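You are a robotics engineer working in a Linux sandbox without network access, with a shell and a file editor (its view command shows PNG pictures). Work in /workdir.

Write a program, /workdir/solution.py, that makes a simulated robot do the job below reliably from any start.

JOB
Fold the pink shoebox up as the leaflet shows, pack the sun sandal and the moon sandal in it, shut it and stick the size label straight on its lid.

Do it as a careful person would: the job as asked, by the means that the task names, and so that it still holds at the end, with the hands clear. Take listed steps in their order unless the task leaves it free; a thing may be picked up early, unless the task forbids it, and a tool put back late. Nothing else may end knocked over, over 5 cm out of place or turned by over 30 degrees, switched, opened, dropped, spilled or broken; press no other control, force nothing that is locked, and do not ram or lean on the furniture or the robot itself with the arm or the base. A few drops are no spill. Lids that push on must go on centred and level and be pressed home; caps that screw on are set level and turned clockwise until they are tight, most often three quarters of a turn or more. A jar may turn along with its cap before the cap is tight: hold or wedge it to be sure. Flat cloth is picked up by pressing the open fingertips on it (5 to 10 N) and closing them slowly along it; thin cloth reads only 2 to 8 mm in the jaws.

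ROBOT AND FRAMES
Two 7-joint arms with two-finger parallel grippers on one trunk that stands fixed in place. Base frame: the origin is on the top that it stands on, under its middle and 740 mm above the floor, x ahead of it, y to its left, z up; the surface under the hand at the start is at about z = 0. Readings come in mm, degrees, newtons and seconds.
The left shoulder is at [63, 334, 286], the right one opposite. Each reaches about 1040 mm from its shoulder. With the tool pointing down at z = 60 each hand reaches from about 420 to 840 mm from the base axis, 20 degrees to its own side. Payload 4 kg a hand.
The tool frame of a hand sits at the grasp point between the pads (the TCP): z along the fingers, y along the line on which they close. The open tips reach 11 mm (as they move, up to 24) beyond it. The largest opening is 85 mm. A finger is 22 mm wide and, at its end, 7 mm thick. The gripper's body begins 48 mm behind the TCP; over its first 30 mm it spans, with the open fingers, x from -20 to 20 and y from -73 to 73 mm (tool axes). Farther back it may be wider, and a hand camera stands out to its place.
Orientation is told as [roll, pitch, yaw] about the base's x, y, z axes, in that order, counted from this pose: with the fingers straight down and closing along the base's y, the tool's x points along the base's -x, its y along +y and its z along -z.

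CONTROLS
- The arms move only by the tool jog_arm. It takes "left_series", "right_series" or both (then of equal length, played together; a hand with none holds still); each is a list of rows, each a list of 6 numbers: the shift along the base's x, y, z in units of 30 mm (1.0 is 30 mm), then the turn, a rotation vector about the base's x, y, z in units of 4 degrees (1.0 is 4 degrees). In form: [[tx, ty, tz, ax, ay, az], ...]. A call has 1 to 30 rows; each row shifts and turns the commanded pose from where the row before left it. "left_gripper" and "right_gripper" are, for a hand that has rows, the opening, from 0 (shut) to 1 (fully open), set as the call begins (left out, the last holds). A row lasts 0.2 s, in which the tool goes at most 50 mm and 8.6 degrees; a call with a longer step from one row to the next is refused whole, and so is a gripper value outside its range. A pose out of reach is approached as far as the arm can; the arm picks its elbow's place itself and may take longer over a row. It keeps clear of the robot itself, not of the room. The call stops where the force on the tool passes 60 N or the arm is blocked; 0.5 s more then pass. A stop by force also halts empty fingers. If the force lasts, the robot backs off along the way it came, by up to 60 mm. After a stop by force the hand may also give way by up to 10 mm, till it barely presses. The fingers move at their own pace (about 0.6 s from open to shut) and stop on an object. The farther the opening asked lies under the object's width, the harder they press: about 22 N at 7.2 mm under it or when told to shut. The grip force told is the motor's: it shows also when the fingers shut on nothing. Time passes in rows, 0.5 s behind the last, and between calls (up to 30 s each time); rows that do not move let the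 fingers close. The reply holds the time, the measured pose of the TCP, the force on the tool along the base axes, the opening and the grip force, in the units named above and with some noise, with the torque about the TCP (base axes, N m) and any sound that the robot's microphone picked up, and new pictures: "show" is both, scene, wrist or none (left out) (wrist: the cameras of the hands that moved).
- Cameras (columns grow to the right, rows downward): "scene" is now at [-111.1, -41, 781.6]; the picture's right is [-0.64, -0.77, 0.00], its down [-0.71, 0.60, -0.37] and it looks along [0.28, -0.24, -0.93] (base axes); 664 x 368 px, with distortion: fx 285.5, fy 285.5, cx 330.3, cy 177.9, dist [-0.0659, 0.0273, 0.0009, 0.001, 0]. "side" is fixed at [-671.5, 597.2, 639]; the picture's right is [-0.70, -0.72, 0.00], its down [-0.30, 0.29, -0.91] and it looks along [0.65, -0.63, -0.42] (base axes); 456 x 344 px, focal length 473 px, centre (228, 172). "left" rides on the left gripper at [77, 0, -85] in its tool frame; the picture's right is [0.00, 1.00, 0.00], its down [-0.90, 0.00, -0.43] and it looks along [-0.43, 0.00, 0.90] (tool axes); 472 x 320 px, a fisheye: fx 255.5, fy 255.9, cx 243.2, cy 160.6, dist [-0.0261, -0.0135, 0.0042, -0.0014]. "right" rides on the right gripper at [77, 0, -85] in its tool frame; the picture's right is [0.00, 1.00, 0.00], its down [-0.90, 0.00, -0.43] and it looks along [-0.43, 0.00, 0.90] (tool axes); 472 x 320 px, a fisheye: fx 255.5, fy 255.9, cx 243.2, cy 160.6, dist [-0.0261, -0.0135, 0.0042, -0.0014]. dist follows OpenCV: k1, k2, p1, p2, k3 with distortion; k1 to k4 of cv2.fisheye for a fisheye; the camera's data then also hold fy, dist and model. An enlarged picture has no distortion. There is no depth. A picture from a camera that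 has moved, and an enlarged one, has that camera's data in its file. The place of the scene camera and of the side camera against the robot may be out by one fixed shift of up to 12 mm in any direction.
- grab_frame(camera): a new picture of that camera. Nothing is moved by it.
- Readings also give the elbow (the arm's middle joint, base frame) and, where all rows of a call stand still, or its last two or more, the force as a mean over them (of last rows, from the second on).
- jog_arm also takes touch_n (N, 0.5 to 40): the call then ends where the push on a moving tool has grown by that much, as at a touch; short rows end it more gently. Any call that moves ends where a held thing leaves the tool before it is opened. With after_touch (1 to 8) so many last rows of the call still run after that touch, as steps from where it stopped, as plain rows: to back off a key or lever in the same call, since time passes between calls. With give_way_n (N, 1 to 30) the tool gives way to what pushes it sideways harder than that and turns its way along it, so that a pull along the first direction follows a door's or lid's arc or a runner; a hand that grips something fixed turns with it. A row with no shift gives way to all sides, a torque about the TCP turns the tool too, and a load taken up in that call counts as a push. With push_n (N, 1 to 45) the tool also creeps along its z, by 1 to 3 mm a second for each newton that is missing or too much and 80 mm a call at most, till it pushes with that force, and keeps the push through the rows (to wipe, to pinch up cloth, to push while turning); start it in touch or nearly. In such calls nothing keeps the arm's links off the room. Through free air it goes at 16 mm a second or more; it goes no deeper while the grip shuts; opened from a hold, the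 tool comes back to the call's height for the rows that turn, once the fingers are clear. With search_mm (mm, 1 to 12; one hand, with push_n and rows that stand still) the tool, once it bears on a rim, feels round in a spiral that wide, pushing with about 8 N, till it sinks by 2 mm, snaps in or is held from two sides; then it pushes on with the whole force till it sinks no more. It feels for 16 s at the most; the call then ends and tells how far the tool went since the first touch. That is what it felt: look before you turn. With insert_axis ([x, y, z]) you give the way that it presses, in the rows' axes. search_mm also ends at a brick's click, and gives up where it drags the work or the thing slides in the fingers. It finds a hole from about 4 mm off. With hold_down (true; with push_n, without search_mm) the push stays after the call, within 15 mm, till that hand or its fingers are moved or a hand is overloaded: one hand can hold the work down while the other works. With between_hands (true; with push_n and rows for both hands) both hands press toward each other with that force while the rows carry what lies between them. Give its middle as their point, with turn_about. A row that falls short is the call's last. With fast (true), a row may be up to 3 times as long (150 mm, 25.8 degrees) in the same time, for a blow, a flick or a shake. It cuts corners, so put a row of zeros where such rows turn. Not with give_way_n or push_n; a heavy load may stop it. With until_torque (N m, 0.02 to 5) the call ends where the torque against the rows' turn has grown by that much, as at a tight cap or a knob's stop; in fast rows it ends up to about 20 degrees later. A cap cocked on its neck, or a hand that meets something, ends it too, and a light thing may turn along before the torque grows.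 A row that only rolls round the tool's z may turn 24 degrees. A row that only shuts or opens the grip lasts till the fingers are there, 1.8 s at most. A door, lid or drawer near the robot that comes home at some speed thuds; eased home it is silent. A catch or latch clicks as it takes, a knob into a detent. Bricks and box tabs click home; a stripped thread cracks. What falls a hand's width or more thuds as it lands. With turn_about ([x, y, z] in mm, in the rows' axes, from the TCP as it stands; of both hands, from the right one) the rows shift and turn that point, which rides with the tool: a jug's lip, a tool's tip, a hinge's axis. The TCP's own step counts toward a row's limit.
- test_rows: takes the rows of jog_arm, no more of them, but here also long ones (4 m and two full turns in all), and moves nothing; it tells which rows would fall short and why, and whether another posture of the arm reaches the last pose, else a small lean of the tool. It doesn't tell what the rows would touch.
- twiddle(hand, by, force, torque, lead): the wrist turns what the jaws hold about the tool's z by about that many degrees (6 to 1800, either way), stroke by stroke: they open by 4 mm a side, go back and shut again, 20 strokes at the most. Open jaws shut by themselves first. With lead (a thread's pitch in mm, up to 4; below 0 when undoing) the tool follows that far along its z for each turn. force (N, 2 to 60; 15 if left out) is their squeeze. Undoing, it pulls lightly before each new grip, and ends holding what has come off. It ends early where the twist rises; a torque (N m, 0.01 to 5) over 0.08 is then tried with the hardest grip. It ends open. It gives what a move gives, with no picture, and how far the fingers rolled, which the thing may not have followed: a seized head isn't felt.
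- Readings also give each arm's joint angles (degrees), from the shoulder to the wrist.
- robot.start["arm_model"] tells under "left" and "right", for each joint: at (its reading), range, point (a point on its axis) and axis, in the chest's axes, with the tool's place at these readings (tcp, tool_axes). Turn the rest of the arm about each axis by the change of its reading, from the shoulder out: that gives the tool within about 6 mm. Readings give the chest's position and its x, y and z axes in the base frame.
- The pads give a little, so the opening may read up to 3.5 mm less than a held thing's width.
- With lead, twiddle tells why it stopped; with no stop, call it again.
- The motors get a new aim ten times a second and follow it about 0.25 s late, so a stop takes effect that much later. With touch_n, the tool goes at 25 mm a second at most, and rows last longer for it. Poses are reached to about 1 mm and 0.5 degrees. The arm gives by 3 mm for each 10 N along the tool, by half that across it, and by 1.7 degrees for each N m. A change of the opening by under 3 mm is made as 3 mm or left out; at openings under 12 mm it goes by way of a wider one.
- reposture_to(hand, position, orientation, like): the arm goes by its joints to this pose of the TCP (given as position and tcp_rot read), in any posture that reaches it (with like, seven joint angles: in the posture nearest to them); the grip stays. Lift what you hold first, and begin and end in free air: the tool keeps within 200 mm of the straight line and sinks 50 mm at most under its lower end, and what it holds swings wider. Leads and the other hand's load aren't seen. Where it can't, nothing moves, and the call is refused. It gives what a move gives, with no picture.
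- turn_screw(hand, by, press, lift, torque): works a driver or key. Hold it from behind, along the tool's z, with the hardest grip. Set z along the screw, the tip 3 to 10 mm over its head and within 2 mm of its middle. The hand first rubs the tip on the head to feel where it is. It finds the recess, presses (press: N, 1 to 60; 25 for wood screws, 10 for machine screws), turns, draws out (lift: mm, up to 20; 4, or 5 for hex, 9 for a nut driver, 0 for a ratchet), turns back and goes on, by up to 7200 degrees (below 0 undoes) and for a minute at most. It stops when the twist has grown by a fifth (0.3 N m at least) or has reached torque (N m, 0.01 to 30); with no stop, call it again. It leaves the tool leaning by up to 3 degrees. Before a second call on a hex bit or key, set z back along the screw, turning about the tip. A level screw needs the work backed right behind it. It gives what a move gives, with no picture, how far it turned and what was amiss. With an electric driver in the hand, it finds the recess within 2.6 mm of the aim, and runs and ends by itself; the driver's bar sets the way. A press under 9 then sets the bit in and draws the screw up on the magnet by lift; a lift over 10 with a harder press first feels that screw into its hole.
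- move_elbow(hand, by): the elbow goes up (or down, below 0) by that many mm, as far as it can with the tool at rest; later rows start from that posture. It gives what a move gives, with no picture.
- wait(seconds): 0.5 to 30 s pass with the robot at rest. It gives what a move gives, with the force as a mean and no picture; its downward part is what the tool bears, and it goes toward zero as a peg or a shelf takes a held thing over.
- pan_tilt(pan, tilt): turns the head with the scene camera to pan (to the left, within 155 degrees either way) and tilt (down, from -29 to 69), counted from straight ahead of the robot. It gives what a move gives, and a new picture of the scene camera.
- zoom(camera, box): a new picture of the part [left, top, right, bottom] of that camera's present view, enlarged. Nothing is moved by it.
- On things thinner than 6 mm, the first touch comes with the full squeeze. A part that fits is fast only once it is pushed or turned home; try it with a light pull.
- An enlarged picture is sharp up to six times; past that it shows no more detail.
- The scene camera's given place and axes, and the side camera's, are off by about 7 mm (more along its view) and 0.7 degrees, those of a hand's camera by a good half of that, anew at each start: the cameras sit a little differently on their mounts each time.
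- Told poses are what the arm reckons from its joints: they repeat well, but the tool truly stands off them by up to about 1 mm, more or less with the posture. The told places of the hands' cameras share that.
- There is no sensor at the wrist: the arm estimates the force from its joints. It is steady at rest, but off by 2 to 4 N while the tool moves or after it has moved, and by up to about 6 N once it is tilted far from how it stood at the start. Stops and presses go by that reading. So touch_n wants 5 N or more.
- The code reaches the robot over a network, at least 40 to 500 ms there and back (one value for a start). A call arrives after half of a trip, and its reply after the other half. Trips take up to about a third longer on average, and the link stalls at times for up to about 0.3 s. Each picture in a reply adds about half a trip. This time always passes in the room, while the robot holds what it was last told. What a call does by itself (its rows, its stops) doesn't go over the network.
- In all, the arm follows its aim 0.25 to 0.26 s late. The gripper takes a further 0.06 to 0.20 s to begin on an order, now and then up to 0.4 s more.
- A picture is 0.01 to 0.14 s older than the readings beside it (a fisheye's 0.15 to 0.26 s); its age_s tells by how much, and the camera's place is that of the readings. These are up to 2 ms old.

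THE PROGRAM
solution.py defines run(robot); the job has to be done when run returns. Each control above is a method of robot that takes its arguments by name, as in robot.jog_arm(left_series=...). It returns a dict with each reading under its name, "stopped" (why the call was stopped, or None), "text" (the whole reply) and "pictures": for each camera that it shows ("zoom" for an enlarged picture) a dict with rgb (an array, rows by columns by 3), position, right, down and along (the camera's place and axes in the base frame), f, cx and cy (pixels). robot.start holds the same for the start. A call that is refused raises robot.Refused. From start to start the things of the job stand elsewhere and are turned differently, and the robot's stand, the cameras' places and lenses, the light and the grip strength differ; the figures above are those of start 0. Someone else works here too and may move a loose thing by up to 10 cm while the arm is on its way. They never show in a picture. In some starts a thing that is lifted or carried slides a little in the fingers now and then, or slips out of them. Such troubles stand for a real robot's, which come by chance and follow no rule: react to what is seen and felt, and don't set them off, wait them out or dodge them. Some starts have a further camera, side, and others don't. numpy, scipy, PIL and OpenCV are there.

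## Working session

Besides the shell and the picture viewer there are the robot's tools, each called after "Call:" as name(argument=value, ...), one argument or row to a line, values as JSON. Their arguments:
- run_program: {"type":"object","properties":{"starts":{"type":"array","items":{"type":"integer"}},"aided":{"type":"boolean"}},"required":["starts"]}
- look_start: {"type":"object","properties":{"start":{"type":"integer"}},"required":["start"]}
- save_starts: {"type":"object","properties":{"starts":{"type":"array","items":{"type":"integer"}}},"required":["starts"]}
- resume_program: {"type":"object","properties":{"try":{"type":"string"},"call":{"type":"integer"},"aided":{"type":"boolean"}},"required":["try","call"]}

Start 0 reads:
t: 0.0
left_position: [374.4, -35.5, 267.8]
left_tcp_rot: [0.0, 0.0, 0.0]
left_contact_force: [0.0, 0.0, 0.0]
left_torque: [0.0, 0.0, 0.0]
left_opening: 85.2
left_grasp_force: 0.1
left_joint angles: [37.5, 26.8, -18.4, 80.4, 8.5, 74.2, 123.6]
left_elbow: [212.0, 220.0, 661.9]
right_position: [446.7, -486.5, 297.5]
right_tcp_rot: [0.0, 0.0, 0.1]
right_contact_force: [0.0, 0.0, 0.0]
right_torque: [0.0, 0.0, 0.0]
right_opening: 85.2
right_grasp_force: 0.3
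right_joint angles: [12.4, 18.9, 47.7, 91.0, -14.3, 76.4, -142.8]
right_elbow: [199.0, -306.8, 681.8]
chest position: [0.1, 0.0, 285.7]
chest axes: [[1.0, 0.0004, 0.0], [-0.0004, 1.0, 0.0], [0.0, 0.0, 1.0]]
head pan, tilt: [-39.9, 68.4]
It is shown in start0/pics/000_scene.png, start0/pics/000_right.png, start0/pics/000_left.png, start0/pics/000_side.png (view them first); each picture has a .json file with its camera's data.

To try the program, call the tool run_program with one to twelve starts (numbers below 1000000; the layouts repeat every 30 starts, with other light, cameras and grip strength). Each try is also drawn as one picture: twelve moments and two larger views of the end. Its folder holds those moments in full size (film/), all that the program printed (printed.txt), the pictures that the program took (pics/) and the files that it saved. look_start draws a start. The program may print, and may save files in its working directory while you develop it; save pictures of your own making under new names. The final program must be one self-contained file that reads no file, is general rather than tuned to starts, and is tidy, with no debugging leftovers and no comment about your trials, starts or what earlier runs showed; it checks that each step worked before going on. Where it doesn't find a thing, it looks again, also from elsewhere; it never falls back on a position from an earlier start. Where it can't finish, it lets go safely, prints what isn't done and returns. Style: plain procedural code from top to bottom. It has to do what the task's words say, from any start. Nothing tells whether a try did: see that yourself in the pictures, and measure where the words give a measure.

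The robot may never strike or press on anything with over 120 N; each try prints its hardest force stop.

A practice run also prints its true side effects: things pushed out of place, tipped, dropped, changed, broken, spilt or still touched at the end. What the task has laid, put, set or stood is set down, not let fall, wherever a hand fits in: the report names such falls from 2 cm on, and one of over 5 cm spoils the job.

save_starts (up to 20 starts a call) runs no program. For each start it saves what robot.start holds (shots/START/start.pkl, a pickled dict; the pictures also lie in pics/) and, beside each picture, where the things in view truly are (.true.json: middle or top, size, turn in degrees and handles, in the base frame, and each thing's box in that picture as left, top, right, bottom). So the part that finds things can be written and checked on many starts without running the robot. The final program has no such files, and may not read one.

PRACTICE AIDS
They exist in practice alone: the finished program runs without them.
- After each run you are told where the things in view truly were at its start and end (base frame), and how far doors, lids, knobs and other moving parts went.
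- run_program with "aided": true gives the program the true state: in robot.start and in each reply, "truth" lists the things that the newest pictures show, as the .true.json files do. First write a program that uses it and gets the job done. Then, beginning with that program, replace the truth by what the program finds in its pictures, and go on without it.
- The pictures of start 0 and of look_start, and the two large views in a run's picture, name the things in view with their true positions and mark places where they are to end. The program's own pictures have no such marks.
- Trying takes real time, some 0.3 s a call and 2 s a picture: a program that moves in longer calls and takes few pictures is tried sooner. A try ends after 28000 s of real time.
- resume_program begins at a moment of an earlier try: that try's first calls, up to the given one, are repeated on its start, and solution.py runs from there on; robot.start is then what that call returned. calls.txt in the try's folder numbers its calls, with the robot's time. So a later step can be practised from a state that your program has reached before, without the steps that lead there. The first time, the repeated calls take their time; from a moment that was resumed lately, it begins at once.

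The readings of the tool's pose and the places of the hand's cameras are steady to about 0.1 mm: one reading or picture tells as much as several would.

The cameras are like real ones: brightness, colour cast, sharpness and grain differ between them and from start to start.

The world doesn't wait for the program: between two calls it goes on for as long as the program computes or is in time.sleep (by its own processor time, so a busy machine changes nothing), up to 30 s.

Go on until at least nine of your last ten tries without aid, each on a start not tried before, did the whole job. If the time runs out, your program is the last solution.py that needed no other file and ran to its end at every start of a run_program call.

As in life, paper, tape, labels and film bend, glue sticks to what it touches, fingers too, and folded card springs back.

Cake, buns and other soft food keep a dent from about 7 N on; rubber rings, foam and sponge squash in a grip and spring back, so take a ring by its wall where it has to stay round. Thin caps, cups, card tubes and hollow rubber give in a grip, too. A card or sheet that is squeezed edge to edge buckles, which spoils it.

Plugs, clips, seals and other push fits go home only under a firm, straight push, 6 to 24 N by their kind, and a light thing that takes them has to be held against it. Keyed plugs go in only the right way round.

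```bash
cd /workdir; ls -laR . | head -60; nproc; free -g; python3 -c "import cv2, scipy, numpy; print(cv2.__version__, scipy.__version__, numpy.__version__)"; for f in start0/pics/*.json; do echo $f; cat $f; echo; done
```

```text
.:
total 16
drwxr-xr-x  4 agent agent 4096 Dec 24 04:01 .
drwxr-xr-x 22 root  root  4096 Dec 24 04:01 ..
drwxr-xr-x  2 agent agent 4096 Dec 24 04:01 pics
drwxr-xr-x  3 agent agent 4096 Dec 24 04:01 start0

./pics:
total 8
drwxr-xr-x 2 agent agent 4096 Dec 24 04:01 .
drwxr-xr-x 4 agent agent 4096 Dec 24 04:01 ..

./start0:
total 12
drwxr-xr-x 3 agent agent 4096 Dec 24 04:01 .
drwxr-xr-x 4 agent agent 4096 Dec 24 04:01 ..
drwxr-xr-x 2 agent agent 4096 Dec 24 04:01 pics

./start0/pics:
total 1060
drwxr-xr-x 2 agent agent   4096 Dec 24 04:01 .
drwxr-xr-x 3 agent agent   4096 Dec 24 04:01 ..
-rw-r--r-- 1 agent agent    269 Jan  1  1970 000_left.json
-rw-r--r-- 1 agent agent 219506 Jan  1  1970 000_left.png
-rw-r--r-- 1 agent agent    271 Jan  1  1970 000_right.json
-rw-r--r-- 1 agent agent 223641 Jan  1  1970 000_right.png
-rw-r--r-- 1 agent agent    273 Jan  1  1970 000_scene.json
-rw-r--r-- 1 agent agent 334507 Jan  1  1970 000_scene.png
-rw-r--r-- 1 agent agent    195 Jan  1  1970 000_side.json
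-rw-r--r-- 1 agent agent 277849 Jan  1  1970 000_side.png
2
               total        used        free      shared  buff/cache   available
Mem:               3           0           3           0           0           3
Swap:              0           0           0
4.12.0 1.16.1 2.3.5
start0/pics/000_left.json
{"position": [297.9, -36.0, 352.2], "right": [-0.001, 1.0, 0.0016], "down": [0.9027, 0.0002, 0.4303], "along": [0.4303, 0.0019, -0.9027], "f": 255.5, "cx": 243.2, "cy": 160.6, "fy": 255.9, "dist": [-0.0261, -0.0135, 0.0042, -0.0014], "model": "fisheye", "age_s": 0.258}
start0/pics/000_right.json
{"position": [369.6, -485.2, 383.7], "right": [-0.0021, 1.0, 0.0014], "down": [0.9025, 0.0013, 0.4306], "along": [0.4306, 0.0022, -0.9025], "f": 255.5, "cx": 243.2, "cy": 160.6, "fy": 255.9, "dist": [-0.0261, -0.0135, 0.0042, -0.0014], "model": "fisheye", "age_s": 0.233}
start0/pics/000_scene.json
{"position": [-111.1, -41.0, 781.6], "right": [-0.6417, -0.767, 0.0], "down": [-0.7131, 0.5966, -0.3682], "along": [0.2824, -0.2363, -0.9297], "f": 285.5, "cx": 330.3, "cy": 177.9, "fy": 285.5, "dist": [-0.0659, 0.0273, 0.0009, 0.001, 0], "model": "radial", "age_s": 0.022}
start0/pics/000_side.json
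{"position": [-671.5, 597.2, 639.0], "right": [-0.6981, -0.716, 0.0], "down": [-0.2978, 0.2904, -0.9094], "along": [0.6511, -0.6349, -0.416], "f": 472.6, "cx": 228.0, "cy": 172.0, "age_s": 0.062}
```

View /workdir/start0/pics/000_scene.png

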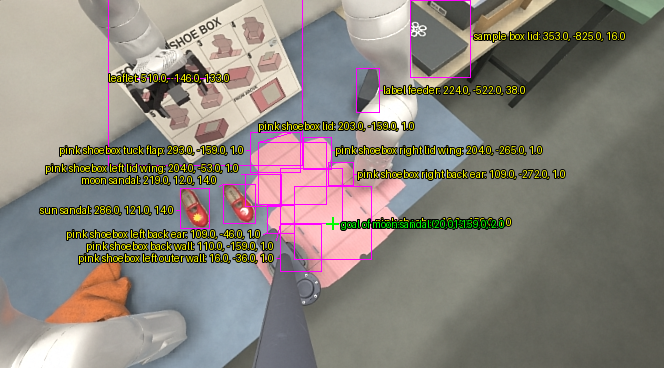

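View /workdir/start0/pics/000_right.png

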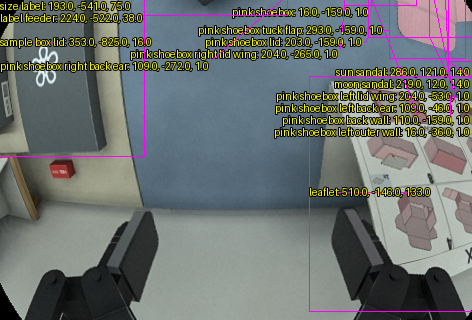

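View /workdir/start0/pics/000_left.png

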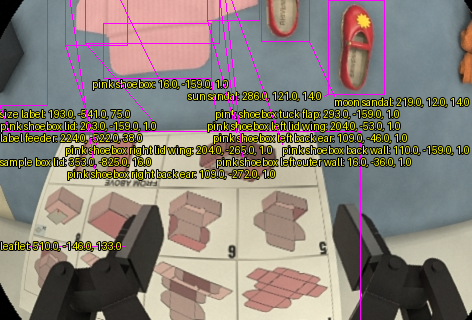

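View /workdir/start0/pics/000_side.png

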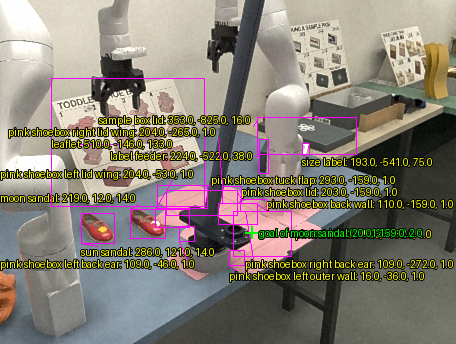

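Call:
save_starts(
  starts=[0,1,2,3,4,5,6,7,8,9,10,11,12,13,14,15,16,17,18,19],
)

```text
shots/0: start.pkl, pics/000_scene.true.json, pics/000_right.true.json, pics/000_left.true.json, pics/000_side.true.json
shots/1: start.pkl, pics/000_scene.true.json, pics/000_right.true.json, pics/000_left.true.json, pics/000_side.true.json
shots/2: start.pkl, pics/000_scene.true.json, pics/000_right.true.json, pics/000_left.true.json, pics/000_side.true.json
shots/3: start.pkl, pics/000_scene.true.json, pics/000_right.true.json, pics/000_left.true.json, pics/000_side.true.json
shots/4: start.pkl, pics/000_scene.true.json, pics/000_right.true.json, pics/000_left.true.json, pics/000_side.true.json
shots/5: start.pkl, pics/000_scene.true.json, pics/000_right.true.json, pics/000_left.true.json, pics/000_side.true.json
shots/6: start.pkl, pics/000_scene.true.json, pics/000_right.true.json, pics/000_left.true.json, pics/000_side.true.json
shots/7: start.pkl, pics/000_scene.true.json, pics/000_right.true.json, pics/000_left.true.json, pics/000_side.true.json
shots/8: start.pkl, pics/000_scene.true.json, pics/000_right.true.json, pics/000_left.true.json, pics/000_side.true.json
shots/9: start.pkl, pics/000_scene.true.json, pics/000_right.true.json, pics/000_left.true.json, pics/000_side.true.json
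shots/10: start.pkl, pics/000_scene.true.json, pics/000_right.true.json, pics/000_left.true.json, pics/000_side.true.json
shots/11: start.pkl, pics/000_scene.true.json, pics/000_right.true.json, pics/000_left.true.json, pics/000_side.true.json
shots/12: start.pkl, pics/000_scene.true.json, pics/000_right.true.json, pics/000_left.true.json, pics/000_side.true.json
shots/13: start.pkl, pics/000_scene.true.json, pics/000_right.true.json, pics/000_left.true.json, pics/000_side.true.json
shots/14: start.pkl, pics/000_scene.true.json, pics/000_right.true.json, pics/000_left.true.json, pics/000_side.true.json
shots/15: start.pkl, pics/000_scene.true.json, pics/000_right.true.json, pics/000_left.true.json, pics/000_side.true.json
shots/16: start.pkl, pics/000_scene.true.json, pics/000_right.true.json, pics/000_left.true.json, pics/000_side.true.json
shots/17: start.pkl, pics/000_scene.true.json, pics/000_right.true.json, pics/000_left.true.json, pics/000_side.true.json
shots/18: start.pkl, pics/000_scene.true.json, pics/000_right.true.json, pics/000_left.true.json, pics/000_side.true.json
shots/19: start.pkl, pics/000_scene.true.json, pics/000_right.true.json, pics/000_left.true.json, pics/000_side.true.json
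```

Call:
save_starts(
  starts=[20,21,22,23,24,25,26,27,28,29],
)

```text
shots/20: start.pkl, pics/000_scene.true.json, pics/000_right.true.json, pics/000_left.true.json, pics/000_side.true.json
shots/21: start.pkl, pics/000_scene.true.json, pics/000_right.true.json, pics/000_left.true.json, pics/000_side.true.json
shots/22: start.pkl, pics/000_scene.true.json, pics/000_right.true.json, pics/000_left.true.json, pics/000_side.true.json
shots/23: start.pkl, pics/000_scene.true.json, pics/000_right.true.json, pics/000_left.true.json, pics/000_side.true.json
shots/24: start.pkl, pics/000_scene.true.json, pics/000_right.true.json, pics/000_left.true.json, pics/000_side.true.json
shots/25: start.pkl, pics/000_scene.true.json, pics/000_right.true.json, pics/000_left.true.json, pics/000_side.true.json
shots/26: start.pkl, pics/000_scene.true.json, pics/000_right.true.json, pics/000_left.true.json, pics/000_side.true.json
shots/27: start.pkl, pics/000_scene.true.json, pics/000_right.true.json, pics/000_left.true.json, pics/000_side.true.json
shots/28: start.pkl, pics/000_scene.true.json, pics/000_right.true.json, pics/000_left.true.json, pics/000_side.true.json
shots/29: start.pkl, pics/000_scene.true.json, pics/000_right.true.json, pics/000_left.true.json, pics/000_side.true.json
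```

```bash
cd /workdir; ls shots/0 shots/0/pics; cat shots/0/pics/000_scene.true.json; echo; cat shots/0/pics/000_side.true.json; python3 -c "
import pickle
d=pickle.load(open('shots/0/start.pkl','rb'))
for k,v in d.items():
    if k!='pictures': print(k, v)
for k,v in d['pictures'].items(): print(k, {a:(b if a!='rgb' else b.shape) for a,b in v.items()})
"
```

```text
shots/0:
pics
start.pkl

shots/0/pics:
000_left.json
000_left.png
000_left.true.json
000_right.json
000_right.png
000_right.true.json
000_scene.json
000_scene.png
000_scene.true.json
000_side.json
000_side.png
000_side.true.json
{"time_s": 0.0, "things": [{"name": "pink shoebox", "centre": [16.0, -159.0, 1.0], "size": [176.0, 120.0, 2.0], "yaw": -90.0, "tilt": 0, "foot_top_z": [0.0, 2.0], "box": [294, 186, 371, 259]}, {"name": "sun sandal", "centre": [286.0, 121.0, 14.0], "size": [49.0, 128.0, 28.0], "yaw": 87.0, "tilt": 0, "foot_top_z": [0.0, 29.0], "box": [180, 188, 209, 228]}, {"name": "pink shoebox inside", "top": [20.0, -159.0, 2.0], "size": [137.0, 94.0], "yaw": -90.0}, {"name": "moon sandal", "centre": [219.0, 12.0, 14.0], "size": [49.0, 128.0, 28.0], "yaw": 88.0, "tilt": 0, "foot_top_z": [0.0, 29.0], "box": [223, 184, 255, 223]}, {"name": "size label", "centre": [193.0, -541.0, 75.0], "size": [92.0, 92.0, 0.0], "yaw": -59.0, "tilt": 0, "foot_top_z": [74.0, 76.0]}, {"name": "leaflet", "centre": [510.0, -146.0, 133.0], "size": [420.0, 193.0, 265.0], "yaw": -89.0, "tilt": 0, "foot_top_z": [0.0, 265.0], "box": [108, -9, 302, 165]}, {"name": "pink shoebox tuck flap", "centre": [293.0, -159.0, 1.0], "handles": [[316.0, -159.0, 1.0]], "moves": "turns", "axis": [0.0, -1.0, 0.0], "pivot": [262.0, -159.0, 1.0], "now": -0.0, "shut_open": [90.0, 0.0], "box": [250, 132, 300, 172]}, {"name": "pink shoebox left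 lid wing", "centre": [204.0, -53.0, 1.0], "handles": [[216.0, -27.0, 1.0]], "moves": "turns", "axis": [1.0, 0.0, 0.0], "pivot": [202.0, -79.0, 1.0], "now": 0.0, "shut_open": [90.0, 0.0], "box": [245, 174, 281, 206]}, {"name": "pink shoebox lid", "centre": [203.0, -159.0, 1.0], "moves": "turns", "axis": [0.0, -1.0, 0.0], "pivot": [144.0, -159.0, 1.0], "now": -0.0, "shut_open": [90.0, 0.0], "box": [258, 142, 326, 204]}, {"name": "label feeder", "centre": [224.0, -522.0, 38.0], "size": [120.0, 118.0, 75.0], "yaw": -59.0, "tilt": 0, "foot_top_z": [0.0, 75.0], "box": [356, 68, 379, 112]}, {"name": "pink shoebox left back ear", "centre": [109.0, -46.0, 1.0], "handles": [[105.0, -25.0, 1.0]], "moves": "turns", "axis": [1.0, 0.0, 0.0], "pivot": [111.0, -73.0, 1.0], "now": 0.0, "shut_open": [90.0, 0.0], "box": [267, 205, 294, 233]}, {"name": "pink shoebox right lid wing", "centre": [204.0, -265.0, 1.0], "handles": [[216.0, -291.0, 1.0]], "moves": "turns", "axis": [-1.0, 0.0, 0.0], "pivot": [202.0, -239.0, 1.0], "now": 0.0, "shut_open": [90.0, 0.0], "box": [303, 137, 331, 169]}, {"name": "pink shoebox back wall", "centre": [110.0, -159.0, 1.0], "moves": "turns", "axis": [0.0, -1.0, 0.0], "pivot": [76.0, -159.0, 1.0], "now": -0.0, "shut_open": [90.0, 0.0], "box": [280, 168, 342, 223]}, {"name": "sample box lid", "centre": [353.0, -825.0, 16.0], "size": [325.0, 193.0, 32.0], "yaw": 0.0, "tilt": 0, "foot_top_z": [0.0, 32.0], "box": [410, 0, 470, 77]}, {"name": "pink shoebox right back ear", "centre": [109.0, -272.0, 1.0], "handles": [[105.0, -293.0, 1.0]], "moves": "turns", "axis": [-1.0, 0.0, 0.0], "pivot": [111.0, -245.0, 1.0], "now": 0.0, "shut_open": [90.0, 0.0], "box": [328, 162, 353, 185]}, {"name": "pink shoebox left outer wall", "centre": [16.0, -36.0, 1.0], "moves": "turns",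 "axis": [1.0, 0.0, 0.0], "pivot": [16.0, -71.0, 1.0], "now": -0.0, "shut_open": [90.0, 0.0], "box": [280, 224, 321, 271]}]}
{"time_s": 0.0, "things": [{"name": "pink shoebox", "centre": [16.0, -159.0, 1.0], "size": [176.0, 120.0, 2.0], "yaw": -90.0, "tilt": 0, "foot_top_z": [0.0, 2.0], "box": [233, 211, 291, 256]}, {"name": "sun sandal", "centre": [286.0, 121.0, 14.0], "size": [49.0, 128.0, 28.0], "yaw": 87.0, "tilt": 0, "foot_top_z": [0.0, 29.0], "box": [81, 213, 114, 243]}, {"name": "pink shoebox inside", "top": [20.0, -159.0, 2.0], "size": [137.0, 94.0], "yaw": -90.0}, {"name": "moon sandal", "centre": [219.0, 12.0, 14.0], "size": [49.0, 128.0, 28.0], "yaw": 88.0, "tilt": 0, "foot_top_z": [0.0, 29.0], "box": [130, 209, 165, 238]}, {"name": "size label", "centre": [193.0, -541.0, 75.0], "size": [92.0, 92.0, 0.0], "yaw": -59.0, "tilt": 0, "foot_top_z": [74.0, 76.0], "box": [302, 143, 309, 154]}, {"name": "leaflet", "centre": [510.0, -146.0, 133.0], "size": [420.0, 193.0, 265.0], "yaw": -89.0, "tilt": 0, "foot_top_z": [0.0, 265.0], "box": [51, 78, 204, 206]}, {"name": "pink shoebox tuck flap", "centre": [293.0, -159.0, 1.0], "handles": [[316.0, -159.0, 1.0]], "moves": "turns", "axis": [0.0, -1.0, 0.0], "pivot": [262.0, -159.0, 1.0], "now": -0.0, "shut_open": [90.0, 0.0], "box": [157, 185, 207, 208]}, {"name": "pink shoebox left lid wing", "centre": [204.0, -53.0, 1.0], "handles": [[216.0, -27.0, 1.0]], "moves": "turns", "axis": [1.0, 0.0, 0.0], "pivot": [202.0, -79.0, 1.0], "now": 0.0, "shut_open": [90.0, 0.0], "box": [155, 209, 189, 227]}, {"name": "pink shoebox lid", "centre": [203.0, -159.0, 1.0], "moves": "turns", "axis": [0.0, -1.0, 0.0], "pivot": [144.0, -159.0, 1.0], "now": -0.0, "shut_open": [90.0, 0.0], "box": [166, 190, 237, 215]}, {"name": "label feeder", "centre":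 [224.0, -522.0, 38.0], "size": [120.0, 118.0, 75.0], "yaw": -59.0, "tilt": 0, "foot_top_z": [0.0, 75.0], "box": [259, 139, 268, 173]}, {"name": "pink shoebox left back ear", "centre": [109.0, -46.0, 1.0], "handles": [[105.0, -25.0, 1.0]], "moves": "turns", "axis": [1.0, 0.0, 0.0], "pivot": [111.0, -73.0, 1.0], "now": 0.0, "shut_open": [90.0, 0.0], "box": [179, 226, 194, 241]}, {"name": "pink shoebox right lid wing", "centre": [204.0, -265.0, 1.0], "handles": [[216.0, -291.0, 1.0]], "moves": "turns", "axis": [-1.0, 0.0, 0.0], "pivot": [202.0, -239.0, 1.0], "now": 0.0, "shut_open": [90.0, 0.0], "box": [222, 186, 241, 203]}, {"name": "pink shoebox back wall", "centre": [110.0, -159.0, 1.0], "moves": "turns", "axis": [0.0, -1.0, 0.0], "pivot": [76.0, -159.0, 1.0], "now": -0.0, "shut_open": [90.0, 0.0], "box": [218, 203, 257, 224]}, {"name": "sample box lid", "centre": [353.0, -825.0, 16.0], "size": [325.0, 193.0, 32.0], "yaw": 0.0, "tilt": 0, "foot_top_z": [0.0, 32.0], "box": [257, 117, 356, 154]}, {"name": "pink shoebox right back ear", "centre": [109.0, -272.0, 1.0], "handles": [[105.0, -293.0, 1.0]], "moves": "turns", "axis": [-1.0, 0.0, 0.0], "pivot": [111.0, -245.0, 1.0], "now": 0.0, "shut_open": [90.0, 0.0], "box": [240, 199, 266, 211]}, {"name": "pink shoebox left outer wall", "centre": [16.0, -36.0, 1.0], "moves": "turns", "axis": [1.0, 0.0, 0.0], "pivot": [16.0, -71.0, 1.0], "now": -0.0, "shut_open": [90.0, 0.0], "box": [229, 250, 244, 265]}]}stopped None
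text t: 0.0
left_position: [374.4, -35.5, 267.8]
left_tcp_rot: [0.0, 0.0, 0.0]
left_contact_force: [0.0, 0.0, 0.0]
left_torque: [0.0, 0.0, 0.0]
left_opening: 85.2
left_grasp_force: 0.1
left_joint angles: [37.5, 26.8, -18.4, 80.4, 8.5, 74.2, 123.6]
left_elbow: [212.0, 220.0, 661.9]
right_position: [446.7, -486.5, 297.5]
right_tcp_rot: [0.0, 0.0, 0.1]
right_contact_force: [0.0, 0.0, 0.0]
right_torque: [0.0, 0.0, 0.0]
right_opening: 85.2
right_grasp_force: 0.3
right_joint angles: [12.4, 18.9, 47.7, 91.0, -14.3, 76.4, -142.8]
right_elbow: [199.0, -306.8, 681.8]
chest position: [0.1, 0.0, 285.7]
chest axes: [[1.0, 0.0004, 0.0], [-0.0004, 1.0, 0.0], [0.0, 0.0, 1.0]]
head pan, tilt: [-39.9, 68.4]
t 0.0
left_position [374.4, -35.5, 267.8]
left_tcp_rot [0.0, 0.0, 0.0]
left_contact_force [0.0, 0.0, 0.0]
left_torque [0.0, 0.0, 0.0]
left_opening 85.2
left_grasp_force 0.1
left_joint angles [37.5, 26.8, -18.4, 80.4, 8.5, 74.2, 123.6]
left_elbow [212.0, 220.0, 661.9]
right_position [446.7, -486.5, 297.5]
right_tcp_rot [0.0, 0.0, 0.1]
right_contact_force [0.0, 0.0, 0.0]
right_torque [0.0, 0.0, 0.0]
right_opening 85.2
right_grasp_force 0.3
right_joint angles [12.4, 18.9, 47.7, 91.0, -14.3, 76.4, -142.8]
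right_elbow [199.0, -306.8, 681.8]
chest position [0.1, 0.0, 285.7]
chest axes [[1.0, 0.0004, 0.0], [-0.0004, 1.0, 0.0], [0.0, 0.0, 1.0]]
head pan, tilt [-39.9, 68.4]
arm_model {'left': {'at': [37.49, 26.78, -18.43, 80.43, 8.5, 74.16, 123.6], 'range': [[-175.0, 175.0], [-126.0, 126.0], [-175.0, 175.0], [2.0, 145.0], [-175.0, 175.0], [-117.0, 117.0], [-175.0, 175.0]], 'point': [[60.0, 330.0, -128.3], [63.3, 334.3, 0.0], [142.4, 281.6, 187.9], [212.4, 220.2, 376.6], [318.3, 49.5, 320.6], [374.5, -35.5, 291.7], [374.4, -35.6, 124.2]], 'axis': [[0.0, 0.0, -1.0], [0.6087, 0.7934, 0.0], [0.3575, -0.2742, 0.8928], [0.8014, 0.5809, -0.1424], [0.5324, -0.8013, -0.273], [0.8329, 0.5534, -0.0003], [-0.0002, -0.0001, -1.0]], 'slides': [False, False, False, False, False, False, False], 'tcp': [374.3, -35.6, -17.8], 'tool_axes': [[-1.0, 0.0, 0.0002], [0.0, 1.0, -0.0001], [-0.0002, -0.0001, -1.0]]}, 'right': {'at': [12.38, 18.9, 47.74, 90.99, -14.27, 76.43, -142.76], 'range': [[-175.0, 175.0], [-126.0, 126.0], [-175.0, 175.0], [2.0, 145.0], [-175.0, 175.0], [-117.0, 117.0], [-175.0, 175.0]], 'point': [[60.0, -330.0, -128.3], [61.2, -335.2, 0.0], [129.1, -326.9, 199.1], [199.1, -307.1, 396.6], [364.0, -424.4, 346.2], [446.1, -486.6, 321.4], [446.3, -486.5, 154.0]], 'axis': [[0.0, 0.0, 1.0], [-0.2144, 0.9767, 0.0], [-0.3164, -0.0695, -0.9461], [0.5398, 0.807, -0.2397], [-0.7745, 0.5876, 0.2342], [0.6044, 0.7967, -0.0001], [-0.0004, 0.0004, 1.0]], 'slides': [False, False, False, False, False, False, False], 'tcp': [446.3, -486.5, 11.9], 'tool_axes': [[-1.0, -0.0009, -0.0004], [-0.0009, 1.0, -0.0004], [0.0004, -0.0004, -1.0]]}}
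scene {'position': array([-111.1,  -41. ,  781.6]), 'right': array([-0.6417, -0.767 ,  0.    ]), 'down': array([-0.7131,  0.5966, -0.3682]), 'along': array([ 0.2824, -0.2363, -0.9297]), 'f': 285.5, 'cx': 330.3, 'cy': 177.9, 'fy': 285.5, 'dist': array([-0.0659,  0.0273,  0.0009,  0.001 ,  0.    ]), 'model': 'radial', 'age_s': 0.022, 'rgb': (368, 664, 3)}
right {'position': array([ 369.6, -485.2,  383.7]), 'right': array([-0.0021,  1.    ,  0.0014]), 'down': array([0.9025, 0.0013, 0.4306]), 'along': array([ 0.4306,  0.0022, -0.9025]), 'f': 255.5, 'cx': 243.2, 'cy': 160.6, 'fy': 255.9, 'dist': array([-0.0261, -0.0135,  0.0042, -0.0014]), 'model': 'fisheye', 'age_s': 0.233, 'rgb': (320, 472, 3)}
left {'position': array([297.9, -36. , 352.2]), 'right': array([-0.001 ,  1.    ,  0.0016]), 'down': array([9.027e-01, 2.000e-04, 4.303e-01]), 'along': array([ 0.4303,  0.0019, -0.9027]), 'f': 255.5, 'cx': 243.2, 'cy': 160.6, 'fy': 255.9, 'dist': array([-0.0261, -0.0135,  0.0042, -0.0014]), 'model': 'fisheye', 'age_s': 0.258, 'rgb': (320, 472, 3)}
side {'position': array([-671.5,  597.2,  639. ]), 'right': array([-0.6981, -0.716 ,  0.    ]), 'down': array([-0.2978,  0.2904, -0.9094]), 'along': array([ 0.6511, -0.6349, -0.416 ]), 'f': 472.6, 'cx': 228.0, 'cy': 172.0, 'age_s': 0.062, 'rgb': (344, 456, 3)}
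```

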